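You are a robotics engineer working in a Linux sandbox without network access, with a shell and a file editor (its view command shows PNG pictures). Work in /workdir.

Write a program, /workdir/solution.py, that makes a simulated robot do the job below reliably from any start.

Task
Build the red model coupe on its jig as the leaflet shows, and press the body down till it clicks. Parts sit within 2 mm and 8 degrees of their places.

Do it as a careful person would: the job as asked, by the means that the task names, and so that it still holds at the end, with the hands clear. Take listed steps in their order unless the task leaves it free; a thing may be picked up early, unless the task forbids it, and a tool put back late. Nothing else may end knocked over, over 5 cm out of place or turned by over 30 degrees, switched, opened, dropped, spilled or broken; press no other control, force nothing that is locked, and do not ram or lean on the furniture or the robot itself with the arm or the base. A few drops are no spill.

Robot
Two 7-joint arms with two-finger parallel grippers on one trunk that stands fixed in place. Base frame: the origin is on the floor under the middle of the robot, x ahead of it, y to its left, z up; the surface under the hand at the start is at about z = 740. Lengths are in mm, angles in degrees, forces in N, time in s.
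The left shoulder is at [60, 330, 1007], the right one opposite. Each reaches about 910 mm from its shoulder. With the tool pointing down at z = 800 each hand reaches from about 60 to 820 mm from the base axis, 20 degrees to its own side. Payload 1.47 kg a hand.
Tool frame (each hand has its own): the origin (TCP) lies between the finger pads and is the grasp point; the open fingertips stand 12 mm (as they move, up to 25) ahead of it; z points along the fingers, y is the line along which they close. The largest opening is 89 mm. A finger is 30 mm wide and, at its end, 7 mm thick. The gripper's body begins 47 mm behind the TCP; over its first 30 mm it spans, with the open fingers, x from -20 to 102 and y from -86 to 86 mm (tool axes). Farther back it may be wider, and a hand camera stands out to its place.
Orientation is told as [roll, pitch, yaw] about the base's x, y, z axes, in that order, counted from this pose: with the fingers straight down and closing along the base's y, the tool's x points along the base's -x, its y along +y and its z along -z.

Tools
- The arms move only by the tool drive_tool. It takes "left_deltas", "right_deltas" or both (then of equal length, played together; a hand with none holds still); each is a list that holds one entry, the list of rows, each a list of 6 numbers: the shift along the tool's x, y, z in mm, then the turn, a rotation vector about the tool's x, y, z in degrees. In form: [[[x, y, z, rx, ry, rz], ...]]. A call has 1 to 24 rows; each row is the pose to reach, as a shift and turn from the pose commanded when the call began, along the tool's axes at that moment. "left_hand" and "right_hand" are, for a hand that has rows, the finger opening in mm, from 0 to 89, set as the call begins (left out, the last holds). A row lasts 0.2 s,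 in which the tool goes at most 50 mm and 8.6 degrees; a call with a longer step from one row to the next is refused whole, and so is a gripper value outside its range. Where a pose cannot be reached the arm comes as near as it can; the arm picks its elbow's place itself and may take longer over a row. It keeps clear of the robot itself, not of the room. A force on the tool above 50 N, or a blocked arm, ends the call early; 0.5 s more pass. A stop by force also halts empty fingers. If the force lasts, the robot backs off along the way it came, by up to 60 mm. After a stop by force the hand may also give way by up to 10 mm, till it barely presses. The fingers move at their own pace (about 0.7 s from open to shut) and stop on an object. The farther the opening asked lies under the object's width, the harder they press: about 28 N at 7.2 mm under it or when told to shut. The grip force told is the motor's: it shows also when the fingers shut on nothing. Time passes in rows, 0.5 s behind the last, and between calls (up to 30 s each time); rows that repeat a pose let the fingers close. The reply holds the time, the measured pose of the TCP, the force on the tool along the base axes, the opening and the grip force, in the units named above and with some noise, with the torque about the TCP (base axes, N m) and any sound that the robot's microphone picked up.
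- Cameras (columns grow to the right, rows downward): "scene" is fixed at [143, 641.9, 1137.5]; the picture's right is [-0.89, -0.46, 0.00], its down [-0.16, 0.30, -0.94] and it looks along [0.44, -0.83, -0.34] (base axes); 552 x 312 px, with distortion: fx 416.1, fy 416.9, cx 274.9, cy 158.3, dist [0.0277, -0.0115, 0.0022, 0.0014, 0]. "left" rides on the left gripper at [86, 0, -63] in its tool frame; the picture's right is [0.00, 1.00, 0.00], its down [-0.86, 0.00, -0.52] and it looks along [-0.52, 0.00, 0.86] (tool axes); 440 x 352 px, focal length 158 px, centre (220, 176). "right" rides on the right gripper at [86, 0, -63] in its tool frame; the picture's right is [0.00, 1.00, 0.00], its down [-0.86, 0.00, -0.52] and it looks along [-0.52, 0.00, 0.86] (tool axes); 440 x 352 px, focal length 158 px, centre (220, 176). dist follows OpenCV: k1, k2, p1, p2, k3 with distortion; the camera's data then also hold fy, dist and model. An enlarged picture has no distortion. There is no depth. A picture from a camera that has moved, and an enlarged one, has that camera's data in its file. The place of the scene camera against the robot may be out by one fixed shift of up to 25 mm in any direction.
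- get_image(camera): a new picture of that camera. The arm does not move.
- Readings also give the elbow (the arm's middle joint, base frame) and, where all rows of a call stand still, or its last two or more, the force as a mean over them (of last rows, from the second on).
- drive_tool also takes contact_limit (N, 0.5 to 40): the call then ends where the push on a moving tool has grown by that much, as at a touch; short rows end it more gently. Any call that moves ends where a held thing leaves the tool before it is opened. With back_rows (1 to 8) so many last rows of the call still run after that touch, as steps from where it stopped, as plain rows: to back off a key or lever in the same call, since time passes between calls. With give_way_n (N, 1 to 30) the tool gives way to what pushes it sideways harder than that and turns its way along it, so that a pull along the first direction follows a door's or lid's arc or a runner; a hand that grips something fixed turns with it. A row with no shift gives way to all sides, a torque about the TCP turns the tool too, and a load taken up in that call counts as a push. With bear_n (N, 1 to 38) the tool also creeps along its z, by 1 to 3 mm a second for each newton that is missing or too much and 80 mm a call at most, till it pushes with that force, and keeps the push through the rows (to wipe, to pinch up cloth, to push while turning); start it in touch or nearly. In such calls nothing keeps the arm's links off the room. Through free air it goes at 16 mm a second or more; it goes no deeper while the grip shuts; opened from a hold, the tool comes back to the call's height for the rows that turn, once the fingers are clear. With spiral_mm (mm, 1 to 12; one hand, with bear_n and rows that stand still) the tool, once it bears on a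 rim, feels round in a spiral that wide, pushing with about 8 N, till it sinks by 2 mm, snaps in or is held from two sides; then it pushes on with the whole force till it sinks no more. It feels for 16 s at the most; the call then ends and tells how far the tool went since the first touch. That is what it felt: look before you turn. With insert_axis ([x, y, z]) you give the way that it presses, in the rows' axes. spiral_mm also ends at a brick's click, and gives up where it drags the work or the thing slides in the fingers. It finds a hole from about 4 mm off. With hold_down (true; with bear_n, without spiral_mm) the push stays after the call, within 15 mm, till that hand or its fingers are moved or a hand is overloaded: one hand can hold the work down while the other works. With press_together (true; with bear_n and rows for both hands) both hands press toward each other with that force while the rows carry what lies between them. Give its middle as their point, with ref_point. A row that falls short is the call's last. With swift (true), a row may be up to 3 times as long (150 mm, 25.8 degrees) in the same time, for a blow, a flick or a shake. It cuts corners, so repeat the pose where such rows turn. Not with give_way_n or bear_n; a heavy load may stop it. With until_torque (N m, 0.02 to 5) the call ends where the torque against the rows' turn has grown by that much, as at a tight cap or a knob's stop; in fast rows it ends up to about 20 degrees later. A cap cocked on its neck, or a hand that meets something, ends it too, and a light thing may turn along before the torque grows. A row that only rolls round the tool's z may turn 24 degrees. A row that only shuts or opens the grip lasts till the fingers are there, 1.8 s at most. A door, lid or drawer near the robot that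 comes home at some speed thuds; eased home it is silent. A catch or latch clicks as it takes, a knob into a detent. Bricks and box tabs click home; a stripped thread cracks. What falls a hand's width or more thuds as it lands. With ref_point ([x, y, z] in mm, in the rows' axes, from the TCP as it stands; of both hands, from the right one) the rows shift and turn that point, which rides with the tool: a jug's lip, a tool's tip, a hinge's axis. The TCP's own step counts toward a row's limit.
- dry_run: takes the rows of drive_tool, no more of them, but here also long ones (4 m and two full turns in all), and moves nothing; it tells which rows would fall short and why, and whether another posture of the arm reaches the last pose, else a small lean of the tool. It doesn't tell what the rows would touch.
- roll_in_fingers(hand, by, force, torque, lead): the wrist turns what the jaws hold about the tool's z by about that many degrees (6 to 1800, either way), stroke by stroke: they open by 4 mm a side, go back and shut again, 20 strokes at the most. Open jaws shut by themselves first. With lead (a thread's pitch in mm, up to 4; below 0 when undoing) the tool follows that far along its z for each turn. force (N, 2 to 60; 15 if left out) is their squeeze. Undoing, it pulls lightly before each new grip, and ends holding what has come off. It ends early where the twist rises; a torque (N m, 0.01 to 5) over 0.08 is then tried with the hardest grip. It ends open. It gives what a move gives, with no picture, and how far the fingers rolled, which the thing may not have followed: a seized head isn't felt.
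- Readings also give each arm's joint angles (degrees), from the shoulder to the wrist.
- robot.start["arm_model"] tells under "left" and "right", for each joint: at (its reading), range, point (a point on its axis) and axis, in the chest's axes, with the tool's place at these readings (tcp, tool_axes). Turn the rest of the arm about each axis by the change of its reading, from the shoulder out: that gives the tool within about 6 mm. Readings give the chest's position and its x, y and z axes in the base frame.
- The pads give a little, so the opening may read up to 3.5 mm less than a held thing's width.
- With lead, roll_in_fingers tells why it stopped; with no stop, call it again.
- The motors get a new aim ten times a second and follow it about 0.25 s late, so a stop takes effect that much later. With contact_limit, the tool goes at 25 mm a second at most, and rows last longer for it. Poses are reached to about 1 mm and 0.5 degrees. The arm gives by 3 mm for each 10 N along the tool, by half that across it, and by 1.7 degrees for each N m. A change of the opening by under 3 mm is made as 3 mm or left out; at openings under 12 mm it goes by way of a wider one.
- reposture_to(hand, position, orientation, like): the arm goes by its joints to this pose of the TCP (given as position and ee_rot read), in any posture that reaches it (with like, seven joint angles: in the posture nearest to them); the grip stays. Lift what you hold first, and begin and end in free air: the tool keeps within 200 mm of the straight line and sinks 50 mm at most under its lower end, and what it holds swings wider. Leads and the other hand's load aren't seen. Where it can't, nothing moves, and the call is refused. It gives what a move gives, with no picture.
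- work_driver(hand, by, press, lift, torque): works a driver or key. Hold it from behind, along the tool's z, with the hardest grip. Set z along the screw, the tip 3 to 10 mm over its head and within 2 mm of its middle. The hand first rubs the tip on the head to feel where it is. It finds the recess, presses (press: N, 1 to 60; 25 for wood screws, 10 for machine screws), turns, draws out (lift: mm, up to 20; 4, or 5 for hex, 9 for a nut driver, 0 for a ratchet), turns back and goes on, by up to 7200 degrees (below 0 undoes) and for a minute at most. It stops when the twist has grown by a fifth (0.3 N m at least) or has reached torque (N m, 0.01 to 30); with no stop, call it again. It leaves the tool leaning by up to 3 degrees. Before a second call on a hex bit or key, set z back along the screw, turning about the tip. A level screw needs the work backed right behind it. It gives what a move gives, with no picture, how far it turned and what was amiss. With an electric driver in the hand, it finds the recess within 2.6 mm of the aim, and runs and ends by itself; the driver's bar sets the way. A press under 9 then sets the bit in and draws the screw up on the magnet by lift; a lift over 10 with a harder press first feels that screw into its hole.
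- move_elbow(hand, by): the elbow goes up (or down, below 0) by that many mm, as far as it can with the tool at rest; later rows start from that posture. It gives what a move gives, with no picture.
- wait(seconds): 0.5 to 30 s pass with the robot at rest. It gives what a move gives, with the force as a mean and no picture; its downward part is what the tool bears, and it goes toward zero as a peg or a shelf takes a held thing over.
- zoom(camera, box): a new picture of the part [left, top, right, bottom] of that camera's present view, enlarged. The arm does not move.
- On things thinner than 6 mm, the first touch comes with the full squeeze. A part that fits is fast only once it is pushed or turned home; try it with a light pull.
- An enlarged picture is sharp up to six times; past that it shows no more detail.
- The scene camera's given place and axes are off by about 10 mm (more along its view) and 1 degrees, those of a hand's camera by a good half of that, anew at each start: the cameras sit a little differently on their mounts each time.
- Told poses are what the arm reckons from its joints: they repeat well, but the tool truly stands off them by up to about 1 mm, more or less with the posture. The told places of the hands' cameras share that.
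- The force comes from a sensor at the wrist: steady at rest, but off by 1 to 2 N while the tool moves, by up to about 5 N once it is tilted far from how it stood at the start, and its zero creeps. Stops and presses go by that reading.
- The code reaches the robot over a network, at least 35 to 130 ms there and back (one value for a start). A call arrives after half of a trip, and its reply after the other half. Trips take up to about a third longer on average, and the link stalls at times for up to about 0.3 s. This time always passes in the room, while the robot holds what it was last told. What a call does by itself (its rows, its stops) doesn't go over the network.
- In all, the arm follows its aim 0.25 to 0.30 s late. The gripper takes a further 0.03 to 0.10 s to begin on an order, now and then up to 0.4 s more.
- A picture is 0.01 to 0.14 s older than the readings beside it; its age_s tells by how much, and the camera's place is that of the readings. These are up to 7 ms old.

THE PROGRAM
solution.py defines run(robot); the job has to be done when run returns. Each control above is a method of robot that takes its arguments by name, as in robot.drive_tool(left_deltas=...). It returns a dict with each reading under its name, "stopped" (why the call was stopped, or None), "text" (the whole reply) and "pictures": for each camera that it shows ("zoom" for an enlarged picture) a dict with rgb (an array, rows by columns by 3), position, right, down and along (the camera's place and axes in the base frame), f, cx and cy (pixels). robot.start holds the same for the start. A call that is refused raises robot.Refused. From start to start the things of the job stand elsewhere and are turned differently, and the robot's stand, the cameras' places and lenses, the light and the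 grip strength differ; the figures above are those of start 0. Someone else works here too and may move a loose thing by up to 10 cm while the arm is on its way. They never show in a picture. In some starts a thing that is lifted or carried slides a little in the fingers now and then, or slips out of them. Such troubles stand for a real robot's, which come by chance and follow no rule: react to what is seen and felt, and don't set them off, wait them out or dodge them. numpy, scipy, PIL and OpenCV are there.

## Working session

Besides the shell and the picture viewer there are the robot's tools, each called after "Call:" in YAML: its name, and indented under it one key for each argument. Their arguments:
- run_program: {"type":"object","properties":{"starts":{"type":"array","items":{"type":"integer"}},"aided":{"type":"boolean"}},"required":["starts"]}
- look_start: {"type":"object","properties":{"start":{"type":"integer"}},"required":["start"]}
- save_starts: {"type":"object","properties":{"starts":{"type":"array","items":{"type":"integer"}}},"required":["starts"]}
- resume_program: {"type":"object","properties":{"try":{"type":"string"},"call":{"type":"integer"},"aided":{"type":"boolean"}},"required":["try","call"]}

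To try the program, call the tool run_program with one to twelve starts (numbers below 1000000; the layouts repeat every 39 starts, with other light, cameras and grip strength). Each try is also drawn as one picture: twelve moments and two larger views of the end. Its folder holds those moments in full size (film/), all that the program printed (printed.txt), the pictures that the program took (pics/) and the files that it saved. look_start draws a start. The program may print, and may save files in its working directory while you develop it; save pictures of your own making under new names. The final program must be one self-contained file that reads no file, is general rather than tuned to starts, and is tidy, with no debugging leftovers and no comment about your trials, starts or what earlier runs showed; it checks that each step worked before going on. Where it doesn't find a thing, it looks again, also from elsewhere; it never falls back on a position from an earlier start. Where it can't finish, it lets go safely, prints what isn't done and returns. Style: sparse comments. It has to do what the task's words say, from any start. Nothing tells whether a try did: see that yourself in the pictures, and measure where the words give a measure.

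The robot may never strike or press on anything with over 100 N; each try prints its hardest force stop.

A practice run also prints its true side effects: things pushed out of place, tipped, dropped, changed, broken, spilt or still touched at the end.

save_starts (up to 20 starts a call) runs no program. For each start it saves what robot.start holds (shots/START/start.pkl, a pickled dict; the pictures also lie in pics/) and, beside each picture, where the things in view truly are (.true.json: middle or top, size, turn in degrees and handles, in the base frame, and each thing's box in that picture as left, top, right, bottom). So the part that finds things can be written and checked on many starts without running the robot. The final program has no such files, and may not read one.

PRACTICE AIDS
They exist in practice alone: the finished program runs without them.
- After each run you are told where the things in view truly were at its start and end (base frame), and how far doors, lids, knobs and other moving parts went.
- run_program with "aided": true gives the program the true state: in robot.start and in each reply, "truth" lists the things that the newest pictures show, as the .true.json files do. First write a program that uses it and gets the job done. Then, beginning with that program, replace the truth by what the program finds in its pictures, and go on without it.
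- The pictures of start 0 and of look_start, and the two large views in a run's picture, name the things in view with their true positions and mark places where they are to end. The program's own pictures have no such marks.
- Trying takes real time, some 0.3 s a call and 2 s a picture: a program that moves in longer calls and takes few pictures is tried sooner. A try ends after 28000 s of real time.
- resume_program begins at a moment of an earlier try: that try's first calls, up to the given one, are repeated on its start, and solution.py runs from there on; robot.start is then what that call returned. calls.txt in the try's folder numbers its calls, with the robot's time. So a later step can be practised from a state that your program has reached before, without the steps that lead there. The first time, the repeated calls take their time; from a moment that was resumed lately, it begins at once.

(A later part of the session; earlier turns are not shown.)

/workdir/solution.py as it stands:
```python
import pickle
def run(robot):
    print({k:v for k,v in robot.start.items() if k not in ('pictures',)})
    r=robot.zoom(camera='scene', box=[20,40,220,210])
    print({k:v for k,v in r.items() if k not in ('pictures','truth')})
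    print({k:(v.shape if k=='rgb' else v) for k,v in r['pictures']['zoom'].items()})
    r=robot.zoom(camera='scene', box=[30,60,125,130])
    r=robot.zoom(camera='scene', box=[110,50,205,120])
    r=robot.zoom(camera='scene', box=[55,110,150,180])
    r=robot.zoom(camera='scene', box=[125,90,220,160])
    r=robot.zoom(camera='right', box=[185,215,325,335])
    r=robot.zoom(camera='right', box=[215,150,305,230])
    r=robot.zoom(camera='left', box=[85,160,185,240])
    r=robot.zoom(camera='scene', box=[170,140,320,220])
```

View /workdir/dev/v.png

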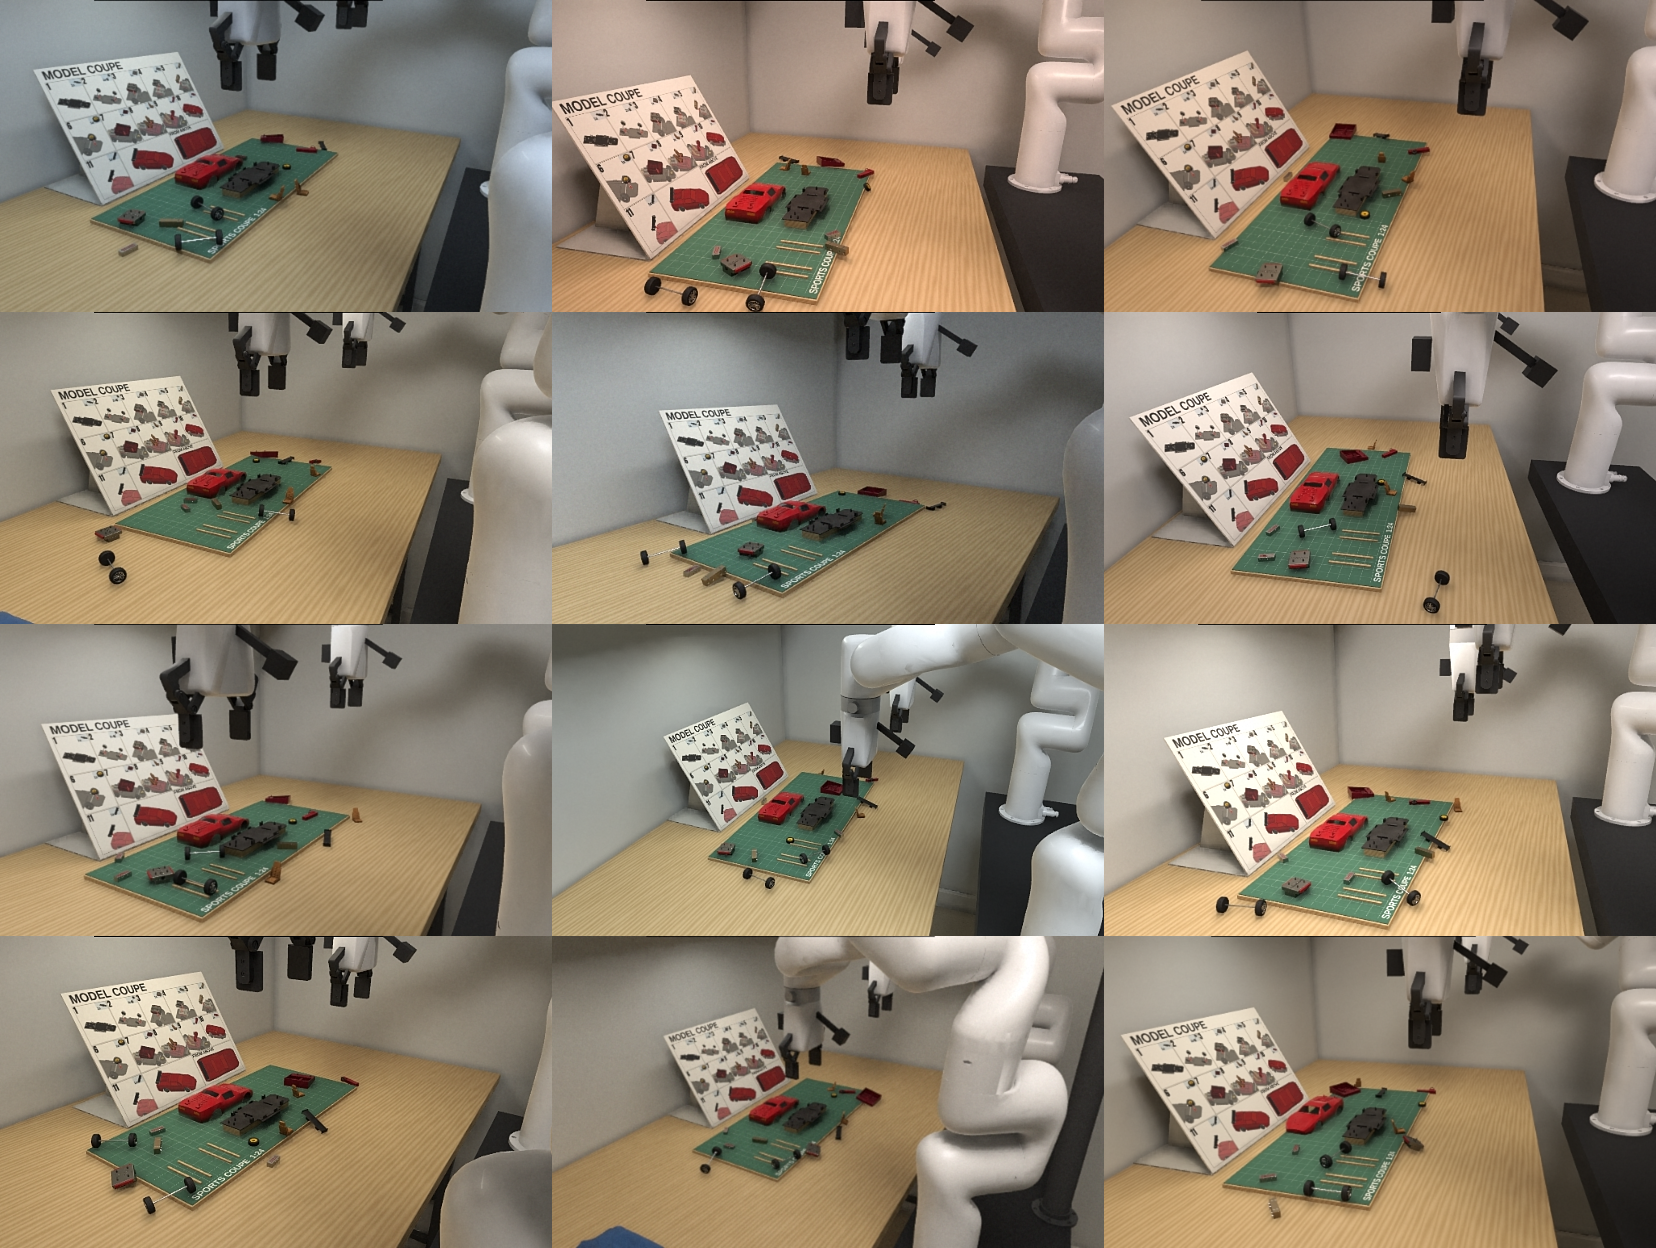

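```bash
cd /workdir; cat > dev/x_base.py <<'EOF'
import time, pickle
import numpy as np, cv2
from scipy.spatial.transform import Rotation as Rot
DOWN = np.diag([-1.0, 1.0, -1.0])
def rot(axis, deg): return Rot.from_euler(axis, deg, degrees=True).as_matrix()
class Bot:
    def __init__(s, robot):
        s.r = robot; s.last = dict(robot.start); s.n=0; s.log=[]
    def pose(s, h):
        return np.array(s.last[h+'_position']), Rot.from_euler('xyz', s.last[h+'_ee_rot'], degrees=True).as_matrix() @ DOWN
    def upd(s, r):
        s.last.update(r); return r
    def move(s, h, p, R=None, grip=None, step=45, turn=8, **kw):
        p0, R0 = s.pose(h)
        if R is None: R = R0
        d = R0.T @ (np.array(p, float)-p0); w = Rot.from_matrix(R0.T@R).as_rotvec(degrees=True)
        n = int(max(1, np.ceil(np.linalg.norm(d)/step), np.ceil(np.linalg.norm(w)/turn)))
        m = min(n, 24)
        rows = [[float(v) for v in np.r_[d, w]*(i+1)/n] for i in range(m)]
        a = {h+'_deltas': [rows]}
        if grip is not None: a[h+'_hand'] = grip
        r = s.upd(s.r.drive_tool(**a, **kw))
        if m < n and not r['stopped']: return s.move(h, p, R, None, step, turn, **kw)
        return r
    def cam(s, h):
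        p, R = s.pose(h)
        return p+R@[86,0,-63], R@np.array([[0,1,0],[-.857,0,-.515],[-.515,0,.857]]).T
    def zoom(s, h, P, half, tag=''):
        c, A = s.cam(h)
        q = A.T@(np.array(P,float)-c)
        u, v = 220+158*q[0]/q[2], 176+158*q[1]/q[2]
        hv = min(176,max(158*half/q[2], 29.4)); hu = hv*1.25
        u=np.clip(u,hu,440-hu); v=np.clip(v,hv,352-hv)
        r = s.r.zoom(camera=h, box=[int(round(x)) for x in (u-hu, v-hv, u+hu, v+hv)])
        s.log.append(dict(tag=tag, hand=h, pose=s.pose(h), pic=r['pictures']['zoom'], truth=r.get('truth')))
        return r['pictures']['zoom']
    def img(s, h, tag=''):
        r = s.r.get_image(camera=h)
        s.log.append(dict(tag=tag, hand=h, pose=s.pose(h) if h!='scene' else None, pic=r['pictures'][h], truth=r.get('truth')))
        return r['pictures'][h]
    def save(s): pickle.dump(s.log, open('log.pkl','wb'))
EOF
cat dev/x_base.py - > solution.py <<'EOF'
def run(robot):
    b=Bot(robot)
    import os,sys
    print(os.cpu_count(), sys.version)
    t=time.time()
    r=b.move('right',[640,-110,1020],rot('y',-35)@DOWN); print(time.time()-t, r['text'], r.keys(), r['pictures'].keys())
    t=time.time()
    b.img('right'); print(time.time()-t)
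    for zi,(x,z) in enumerate([(925,905),(885,845),(835,780)]):
        for y in (10,-50,-110,-170,-230):
            b.zoom('right',[x,y,z],45)
    print(time.time()-t)
    b.save()
EOF
```

```text
(no output)
```

Call:
run_program:
  starts: [0]

```text
start 0: the program ran to its end; ended at 3 s after 17 calls; force stops 0; side effects: none; picture: runs/003_start0/film.png
truly, at the start (base frame, mm): wheel set middle [518.0, 179.0, 763.0], turned -48.0 degrees; wheel set middle [577.0, 79.0, 763.0], turned -108.0 degrees; engine block middle [678.0, 172.0, 760.0], turned -169.0 degrees; intake plenum middle [621.0, 237.0, 744.0], turned 80.0 degrees; intake plenum middle [684.0, -211.0, 754.0], turned 11.0 degrees; rear silencer middle [605.0, 148.0, 756.0], turned 117.0 degrees; spare wheel middle [550.0, -210.0, 754.0], turned -80.0 degrees; cockpit tub middle [694.0, -398.0, 759.0], turned 27.0 degrees; tan bucket seat middle [490.0, -45.0, 766.0], turned 1.0 degrees; tan bucket seat middle [465.0, -113.0, 756.0], turned -170.0 degrees; cockpit dashboard middle [560.0, -354.0, 757.0], turned 106.0 degrees; rear wing middle [542.0, -424.0, 746.0], turned -150.0 degrees; coupe body middle [692.0, -95.0, 770.0], turned -90.0 degrees; black floor pan middle [580.0, -95.0, 769.0], turned -90.0 degrees; coupe project board middle [620.0, -95.0, 753.0], turned -90.0 degrees
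truly, at the end (base frame, mm): wheel set middle [518.0, 179.0, 763.0], turned -48.0 degrees; wheel set middle [577.0, 79.0, 763.0], turned -108.0 degrees; engine block middle [678.0, 172.0, 760.0], turned -169.0 degrees; intake plenum middle [621.0, 237.0, 744.0], turned 80.0 degrees; intake plenum middle [684.0, -211.0, 754.0], turned 11.0 degrees; rear silencer middle [605.0, 148.0, 756.0], turned 117.0 degrees; spare wheel middle [550.0, -210.0, 754.0], turned -80.0 degrees; cockpit tub middle [694.0, -398.0, 759.0], turned 27.0 degrees; tan bucket seat middle [490.0, -45.0, 766.0], turned 1.0 degrees; tan bucket seat middle [465.0, -113.0, 756.0], turned -170.0 degrees; cockpit dashboard middle [560.0, -354.0, 757.0], turned 106.0 degrees; rear wing middle [542.0, -424.0, 746.0], turned -150.0 degrees; coupe body middle [692.0, -95.0, 770.0], turned -90.0 degrees; black floor pan middle [580.0, -95.0, 769.0], turned -90.0 degrees; coupe project board middle [620.0, -95.0, 753.0], turned -90.0 degrees; coupe leaflet middle [886.0, -70.0, 873.0], turned -91.0 degrees
2 3.13.15 (main, Aug  5 2026, 12:25:43) [GCC 15.3.0]
1.3233816623687744 clock: 1.8
left_position: [443.9, 131.2, 1030.5]
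left_ee_rot: [0.0, 0.1, 0.1]
left_contact_force: [0.2, 0.0, -0.1]
left_ft_torque: [0.01, 0.02, 0.0]
left_opening: 88.9
left_grip_force: 0.1
left_joint angles: [49.7, -9.6, -20.7, 116.1, -3.5, 73.0, -149.6]
left_elbow: [73.9, 342.0, 1304.0]
right_position: [640.5, -110.9, 1020.0]
right_ee_rot: [0.0, -34.8, -0.2]
right_contact_force: [0.2, -0.1, -0.3]
right_ft_torque: [0.03, 0.01, 0.02]
right_opening: 88.9
right_grip_force: 0.0
right_joint angles: [81.6, 15.0, -61.9, 112.6, -1.0, 28.0, -154.7]
right_elbow: [120.0, -237.9, 1284.0]
right joints allow a turn about the tool's z of: [360.0, -30.0]
chest position: [0.3, 0.1, 1007.0]
chest axes: [[1.0, 0.0, -0.0001], [0.0, 1.0, 0.0], [0.0001, 0.0, 1.0]] dict_keys(['stopped', 'text', 'clock', 'left_position', 'left_ee_rot', 'left_contact_force', 'left_ft_torque', 'left_opening', 'left_grip_force', 'left_joint angles', 'left_elbow', 'right_position', 'right_ee_rot', 'right_contact_force', 'right_ft_torque', 'right_opening', 'right_grip_force', 'right_joint angles', 'right_elbow', "right joints allow a turn about the tool's z of", 'chest position', 'chest axes', 'pictures']) dict_keys([])
0.4494013786315918
4.440366506576538
```

```bash
cd /workdir; cat > dev/sheet.py <<'EOF'
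import sys,cv2,numpy as np
def sheet(ims,cols,out='/workdir/dev/v.png',scale=1,gamma=1):
    h=max(i.shape[0] for i in ims); w=max(i.shape[1] for i in ims)
    rows=(len(ims)+cols-1)//cols
    S=np.zeros((rows*h,cols*w,3),np.uint8)
    for k,i in enumerate(ims):
        if i.ndim==2: i=np.dstack([i]*3)
        S[k//cols*h:k//cols*h+i.shape[0],k%cols*w:k%cols*w+i.shape[1]]=i
    if gamma!=1: S=(255*(S/255.)**gamma).astype(np.uint8)
    if scale!=1: S=cv2.resize(S,None,fx=scale,fy=scale,interpolation=cv2.INTER_AREA if scale<1 else cv2.INTER_CUBIC)
    cv2.imwrite(out,S[...,::-1])
EOF
ls runs/003_start0; cd dev; python3 -c "
import pickle;from sheet import *
L=pickle.load(open('../runs/003_start0/log.pkl','rb'))
sheet([l['pic']['rgb'][::-1,::-1] for l in L],4)
"
```

```text
calls.txt
film
film.png
log.pkl
pics
printed.txt
solution.py
```

View /workdir/dev/v.png

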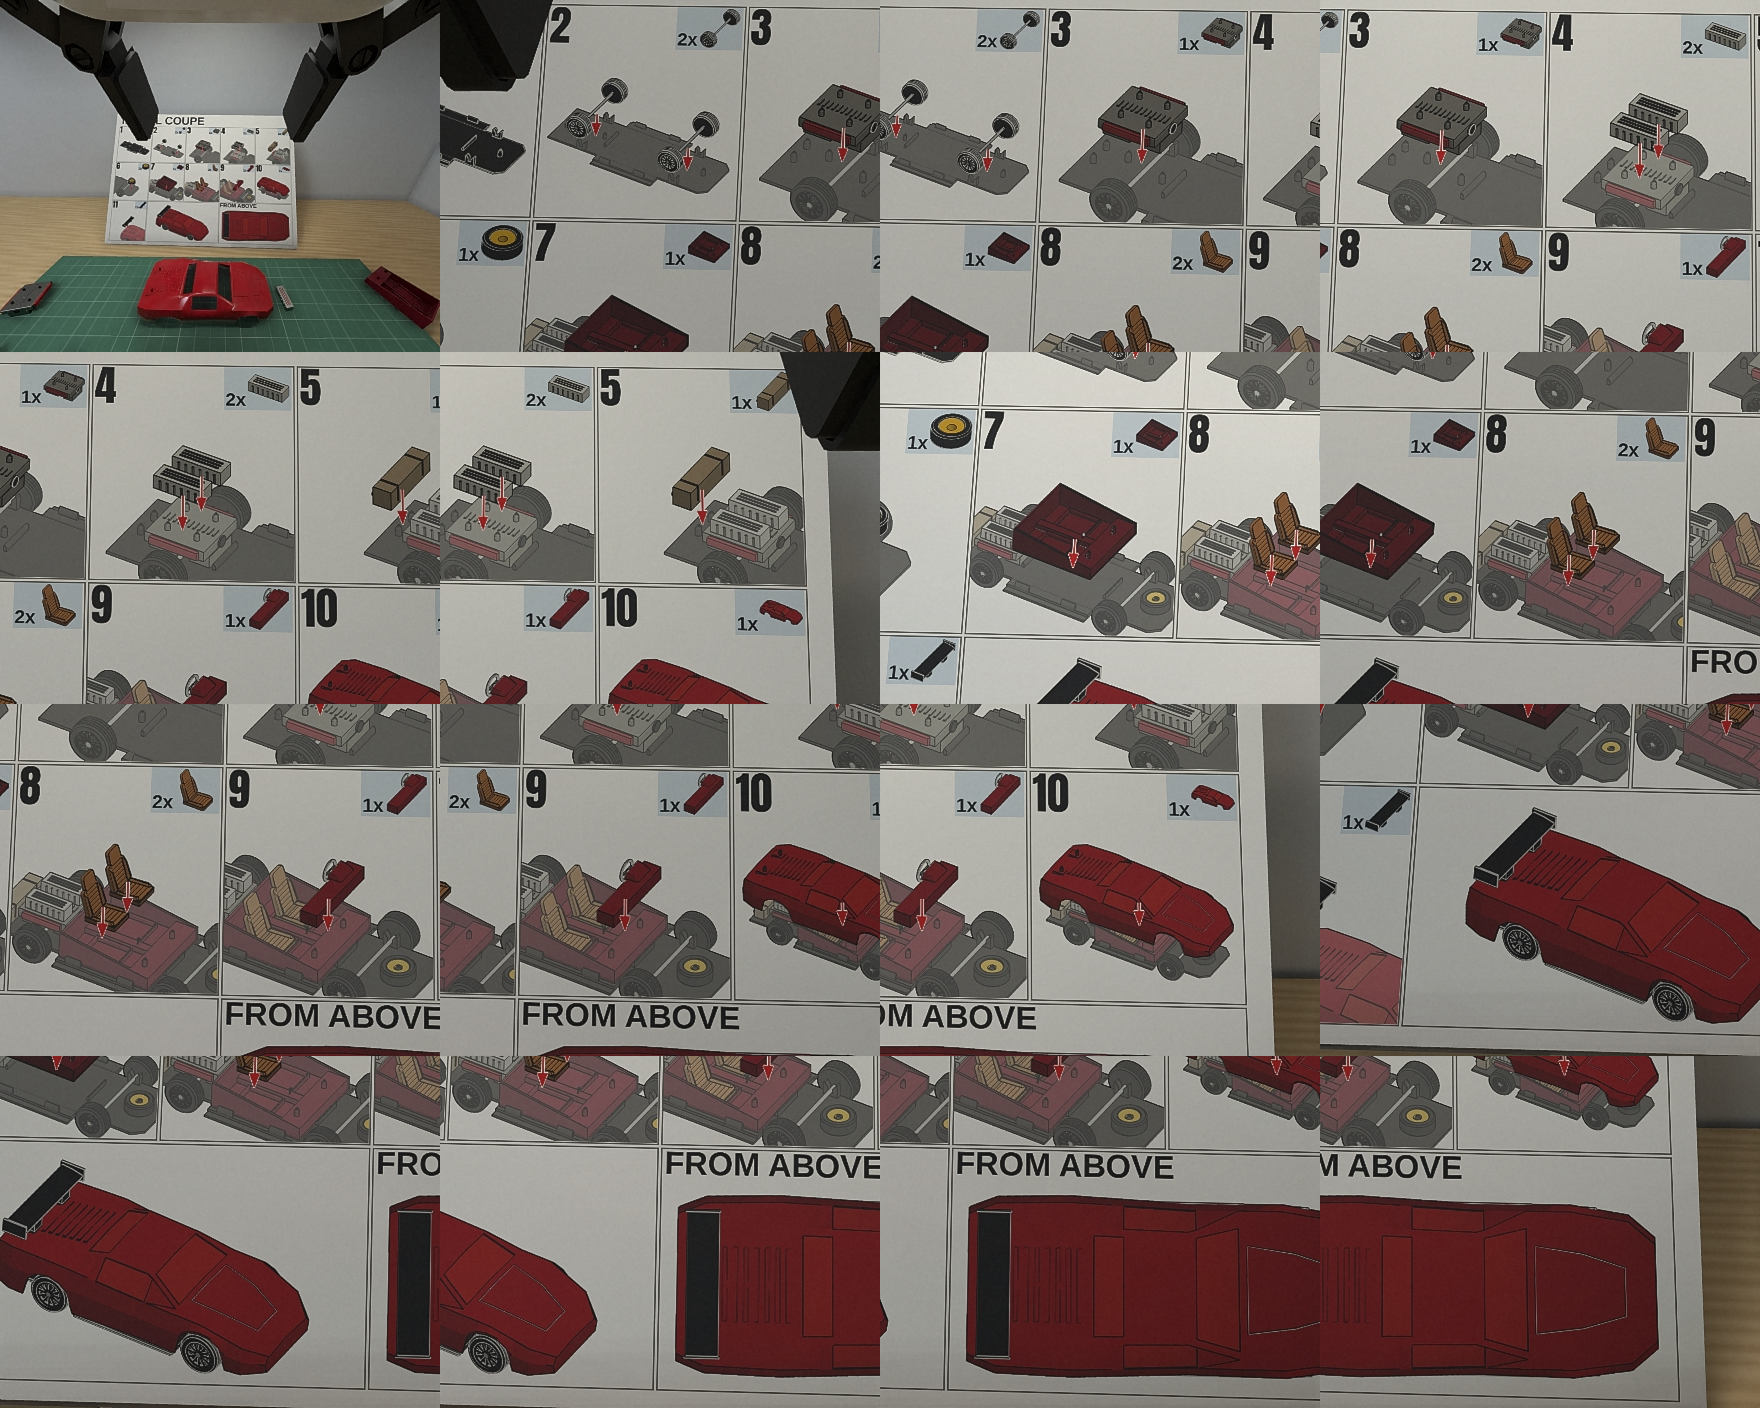

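```bash
cd /workdir; cat dev/x_base.py - > solution.py <<'EOF'
def run(robot):
    b=Bot(robot)
    T=robot.start['truth']
    def get(n,i=0): return [t for t in T if n in t['name']][i]
    b.move('left',[350,400,1000],DOWN)
    h='right'
    yaw=0
    def goto(c,y,pitch,dist,ang):
        # camera at dist from c, ang from vertical
        R=rot('z',y)@rot('y',-pitch)@DOWN
        cam=np.array(c)+rot('z',y)@np.array([-np.sin(np.radians(ang)),0,np.cos(np.radians(ang))])*dist
        p=cam-R@[86,0,-63]
        r=b.move(h,p,R)
        if r['stopped'] or np.linalg.norm(b.pose(h)[0]-p)>3: print('short',c,y,r['stopped'],b.pose(h)[0]-p, r[h+'_joint angles'])
    items=[('pan',get('pan')),('body',get('body')),('plenum',get('plenum',1)),('spare',get('spare')),('tub',get('tub')),('seat',get('seat')),('dash',get('dash')),('wing',get('wing')),('axle',get('wheel set',1)),('silencer',get('silencer')),('engine',get('engine'))]
    for y in (0,-75,-150,-225,-290):
        b.move(h,[520,-150,900],rot('z',y)@DOWN)
        print(y,b.last[h+'_joint angles'])
        for n,t in items:
            c=np.array(t['centre'])
            if n in('pan','body'):
                for ang,pitch,dist in ((0,0,170),(40,5,190),(60,25,200)):
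                    if ang==60 and y in(-150,-225): continue
                    goto(c,y,pitch,dist,ang); b.img(h,'full'); b.zoom(h,c,95,n)
                    for d in(-62,0,62): b.zoom(h,c+[0,d,0],42,n)
            else:
                half=np.linalg.norm(t['size'])/2+2
                for ang,pitch,dist in ((0,0,125),(35,5,150),(62,32,150)):
                    if ang==0 and y not in (0,-150): continue
                    if ang==62 and y in(-150,-225) and n in('plenum',): continue
                    goto(c,y,pitch,dist,ang); b.img(h,'full'); b.zoom(h,c,half,n)
            b.move(h,b.pose(h)[0]+[0,0,50])
    b.save()
EOF
```

```text
(no output)
```

Call:
run_program:
  starts: [0]
  aided: true

```text
start 0: the program ran to its end; ended at 347 s after 535 calls; force stops 0; side effects: none; picture: runs/004_start0/film.png
truly, at the start (base frame, mm): wheel set middle [518.0, 179.0, 763.0], turned -48.0 degrees; wheel set middle [577.0, 79.0, 763.0], turned -108.0 degrees; engine block middle [678.0, 172.0, 760.0], turned -169.0 degrees; intake plenum middle [621.0, 237.0, 744.0], turned 80.0 degrees; intake plenum middle [684.0, -211.0, 754.0], turned 11.0 degrees; rear silencer middle [605.0, 148.0, 756.0], turned 117.0 degrees; spare wheel middle [550.0, -210.0, 754.0], turned -80.0 degrees; cockpit tub middle [694.0, -398.0, 759.0], turned 27.0 degrees; tan bucket seat middle [490.0, -45.0, 766.0], turned 1.0 degrees; tan bucket seat middle [465.0, -113.0, 756.0], turned -170.0 degrees; cockpit dashboard middle [560.0, -354.0, 757.0], turned 106.0 degrees; rear wing middle [542.0, -424.0, 746.0], turned -150.0 degrees; coupe body middle [692.0, -95.0, 770.0], turned -90.0 degrees; black floor pan middle [580.0, -95.0, 769.0], turned -90.0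 degrees; coupe project board middle [620.0, -95.0, 753.0], turned -90.0 degrees
truly, at the end (base frame, mm): wheel set middle [518.0, 179.0, 763.0], turned -48.0 degrees; wheel set middle [577.0, 79.0, 763.0], turned -108.0 degrees; engine block middle [678.0, 172.0, 760.0], turned -169.0 degrees; intake plenum middle [621.0, 237.0, 744.0], turned 80.0 degrees; intake plenum middle [684.0, -211.0, 754.0], turned 11.0 degrees; rear silencer middle [605.0, 148.0, 756.0], turned 117.0 degrees; spare wheel middle [550.0, -210.0, 754.0], turned -80.0 degrees; cockpit tub middle [694.0, -398.0, 759.0], turned 27.0 degrees; tan bucket seat middle [490.0, -45.0, 766.0], turned 1.0 degrees; tan bucket seat middle [465.0, -113.0, 756.0], turned -170.0 degrees; cockpit dashboard middle [560.0, -354.0, 757.0], turned 106.0 degrees; rear wing middle [542.0, -424.0, 746.0], turned -150.0 degrees; coupe body middle [692.0, -95.0, 770.0], turned -90.0 degrees; coupe project board middle [620.0, -95.0, 753.0], turned -90.0 degrees; black floor pan middle [580.0, -95.0, 769.0], turned -90.0 degrees; coupe leaflet middle [886.0, -70.0, 873.0], turned -91.0 degrees
4.7, 75.2, -56.1]
short [577.  79. 763.] -75 None [ 0.16167059 -5.73489819  1.73323892] [45.1, 75.7, 18.2, 21.5, -39.1, 99.6, -54.3]
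short [605. 148. 756.] -75 None [-26.62698864 -33.14761099  17.69206546] [42.7, 74.2, 20.5, 21.0, -35.7, 96.8, -55.9]
short [605. 148. 756.] -75 None [-18.33832941 -63.23489819  23.23323892] [42.7, 74.2, 20.5, 21.1, -35.7, 96.7, -55.9]
short [678. 172. 760.] -75 None [-100.02698864  -57.44761099   30.99206546] [43.5, 72.4, 16.0, 21.2, -31.4, 97.3, -56.9]
short [678. 172. 760.] -75 None [-91.83832941 -87.73489819  35.83323892] [43.5, 72.3, 15.9, 21.4, -31.3, 97.2, -56.8]
-150 [35.3, 8.7, -14.3, 118.5, 2.6, 52.8, -10.1]
short [692. -95. 770.] -150 None [-6.51742061 -4.68304501  1.81642791] [22.9, 71.1, -10.5, 21.9, 9.0, 91.7, -10.8]
short [ 694. -398.  759.] -150 None [-13.22499076  -8.46254451   1.03323892] [1.7, 72.1, -13.5, 26.5, 1.5, 98.8, -34.4]
short [577.  79. 763.] -150 None [-19.72499076 -11.46254451   3.23323892] [37.4, 69.3, 1.2, 29.4, 0.3, 94.1, 8.1]
short [605. 148. 756.] -150 None [-14.65980949  -7.83645481  -0.70793454] [40.8, 70.9, 1.8, 28.5, -0.7, 84.5, 11.4]
short [605. 148. 756.] -150 None [-41.52499076 -23.56254451   4.53323892] [40.8, 70.9, 1.8, 28.5, -0.7, 84.5, 11.4]
short [678. 172. 760.] -150 None [-62.25980949 -35.83645481  -4.20793454] [39.9, 73.0, 0.6, 25.2, -0.5, 82.1, 10.4]
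short [678. 172. 760.] -150 None [-8.97249908e+01 -5.16625445e+01  3.32389159e-02] [39.9, 73.0, 0.6, 25.3, -0.5, 82.1, 10.4]
-225 [36.9, 9.4, -16.1, 117.7, 3.1, 53.5, 64.0]
short [ 694. -398.  759.] -225 None [-9.4732276   9.8732276   1.63323892] [-8.5, 70.5, -10.7, 29.1, 20.9, 98.3, 31.2]
short [605. 148. 756.] -225 None [-1.27459963 -7.22540037  3.39206546] [37.5, 74.6, 7.8, 21.9, -0.7, 84.3, 84.6]
short [605. 148. 756.] -225 None [-22.4732276   11.5732276    7.53323892] [36.0, 75.0, 9.4, 21.6, 1.0, 84.6, 83.3]
short [678. 172. 760.] -225 None [-73.97459963 -35.02540037  13.49206546] [35.7, 72.8, 9.7, 23.3, 0.8, 85.0, 83.5]
short [678. 172. 760.] -225 None [-95.9732276  -13.5267724   17.93323892] [35.5, 71.4, 9.6, 26.2, 1.0, 83.7, 83.4]
-290 [27.0, 8.9, -6.1, 117.7, 1.8, 53.6, 130.1]
short [692. -95. 770.] -290 None [-11.71373233 -10.01356539   3.1       ] [25.6, 65.5, -3.2, 29.9, 4.3, 83.3, 133.9]
short [490. -45. 766.] -290 None [1.14643181 0.68211101 2.79206546] [21.0, 17.4, 12.5, 119.3, -1.3, 39.7, 144.1]
short [678. 172. 760.] -290 None [-26.95356819 -16.61788899  12.69206546] [32.8, 72.8, 19.7, 27.7, -12.4, 69.2, 150.0]
```

```bash
df -h /workdir | tail -1; pip list 2>/dev/null | head -50; which gcc g++
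```

```text
/dev/vda        252G  1.6G   80G   2% /which: no gcc in (/usr/local/sbin:/usr/local/bin:/usr/sbin:/usr/bin:/sbin:/bin)
which: no g++ in (/usr/local/sbin:/usr/local/bin:/usr/sbin:/usr/bin:/sbin:/bin)
```

```bash
cd /workdir/dev; python3 -c "
import pkgutil;print([m.name for m in pkgutil.iter_modules() if 'site-packages' in str(m.module_finder)])
import pickle;from sheet import *
L=pickle.load(open('../runs/004_start0/log.pkl','rb'))
def lab(i):
    im=np.ascontiguousarray(L[i]['pic']['rgb'][::-1,::-1]); cv2.putText(im,str(i),(5,20),0,.6,(255,255,0),2); return im
I=[i for i,l in enumerate(L) if l['tag']=='pan']
sheet([lab(i) for i in I[:12]+I[20:24]],4,gamma=.6)
"
```

```text
['OpenGL', 'PIL', 'absl', 'etils', 'fsspec', 'glfw', 'importlib_resources', 'mujoco', 'numpy', 'scipy', 'typing_extensions', 'zipp']
```

View /workdir/dev/v.png

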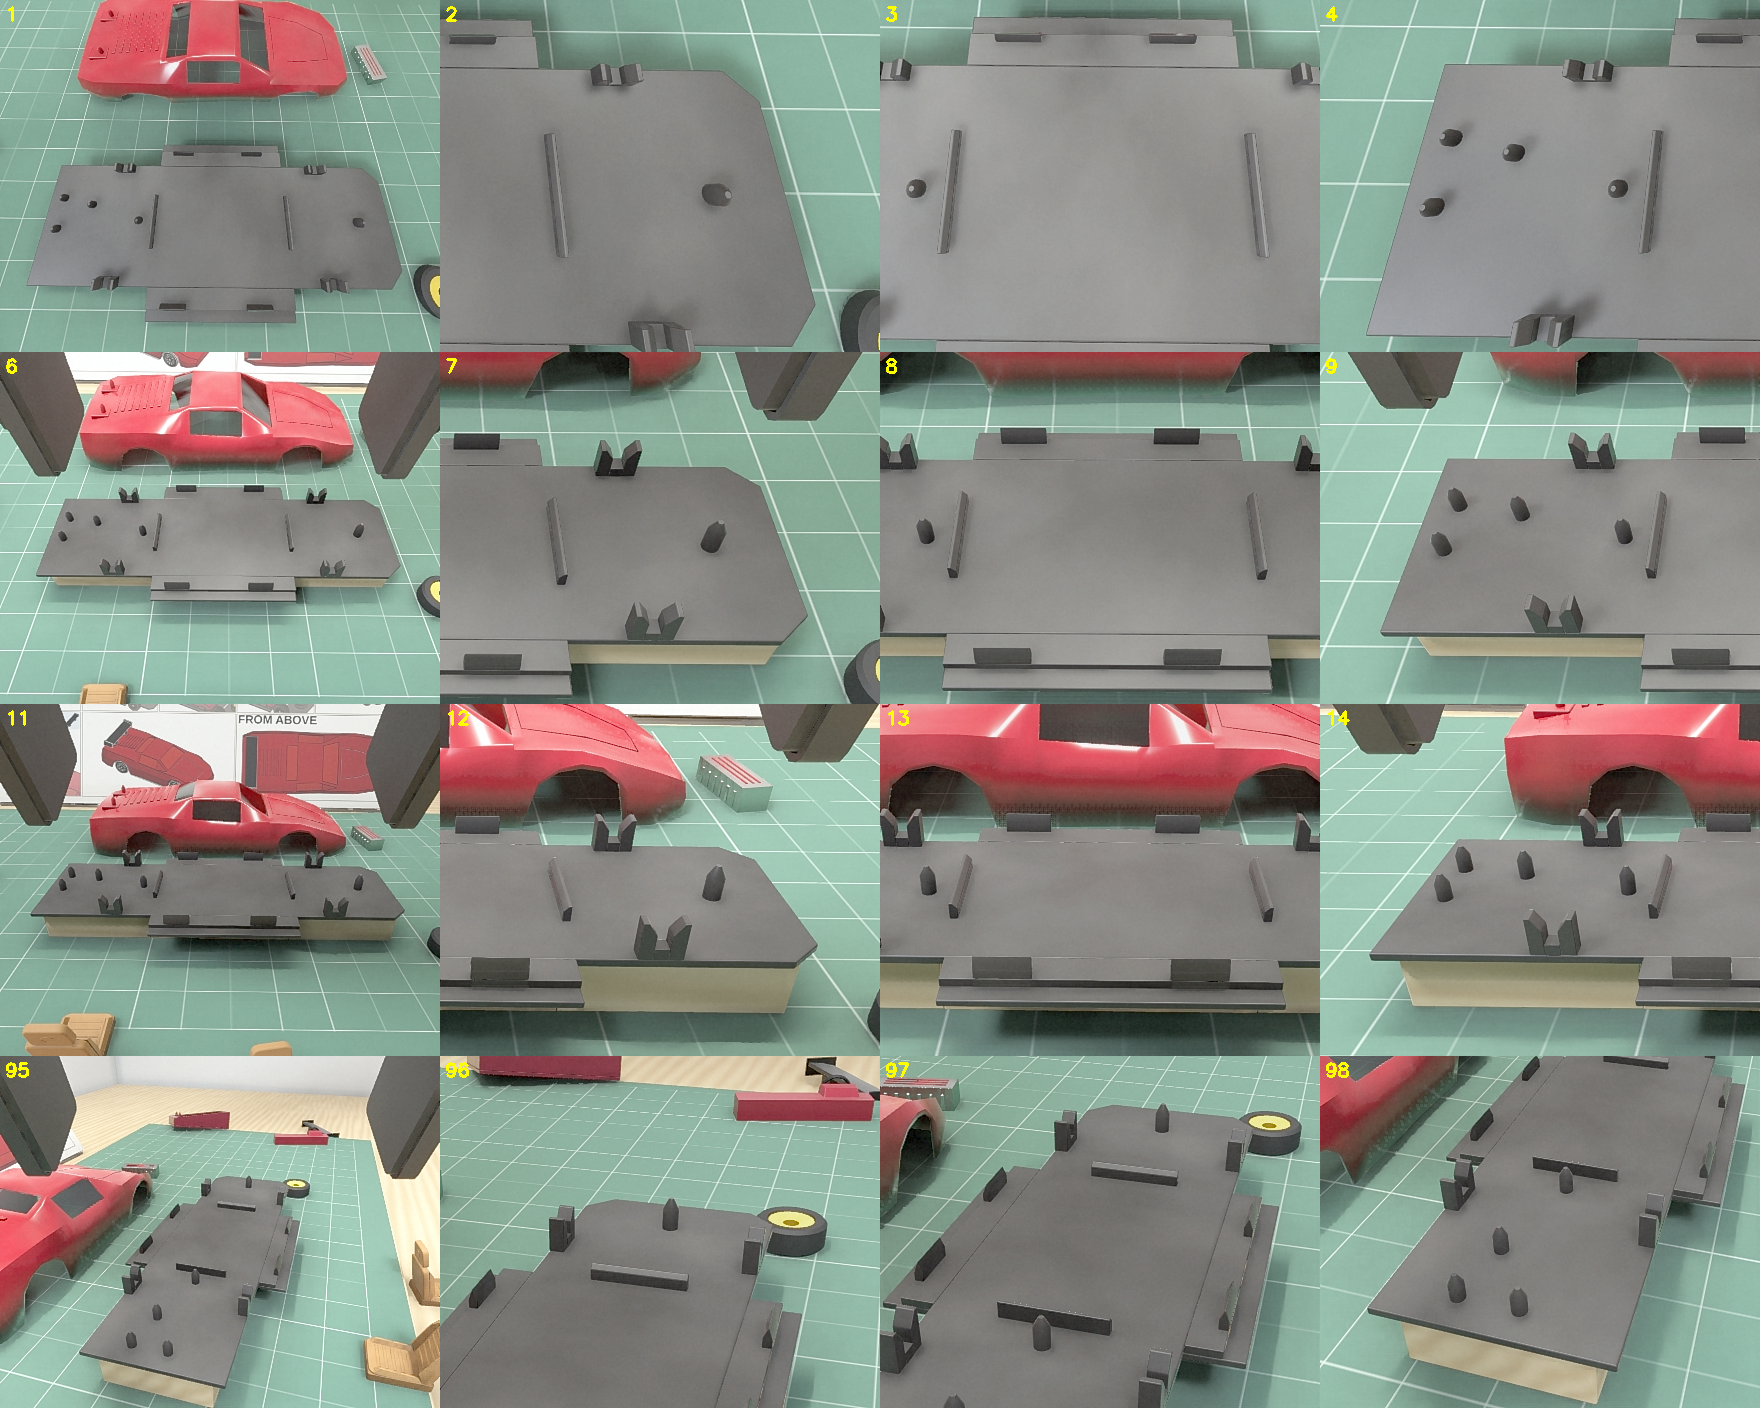

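```bash
cd /workdir/dev; cat > show.py <<'EOF'
import pickle,sys;from sheet import *
L=pickle.load(open('../runs/004_start0/log.pkl','rb'))
def lab(i):
    im=np.ascontiguousarray(L[i]['pic']['rgb'][::-1,::-1]); cv2.putText(im,str(i),(5,20),0,.6,(255,255,0),2); return im
def idx(n): return [i for i,l in enumerate(L) if l['tag']==n]
EOF
python3 -c "
from show import *
def pick(n): I=idx(n); return [I[k] for k in (0,2,4,7,-1)]
sheet([lab(i) for n in ('plenum','engine','silencer','axle') for i in pick(n)],5,gamma=.7,scale=.85)
sheet([lab(i) for n in ('tub','seat','dash','wing','spare') for i in pick(n)],5,gamma=.7,scale=.85,out='v2.png')
"
```

```text
(no output)
```

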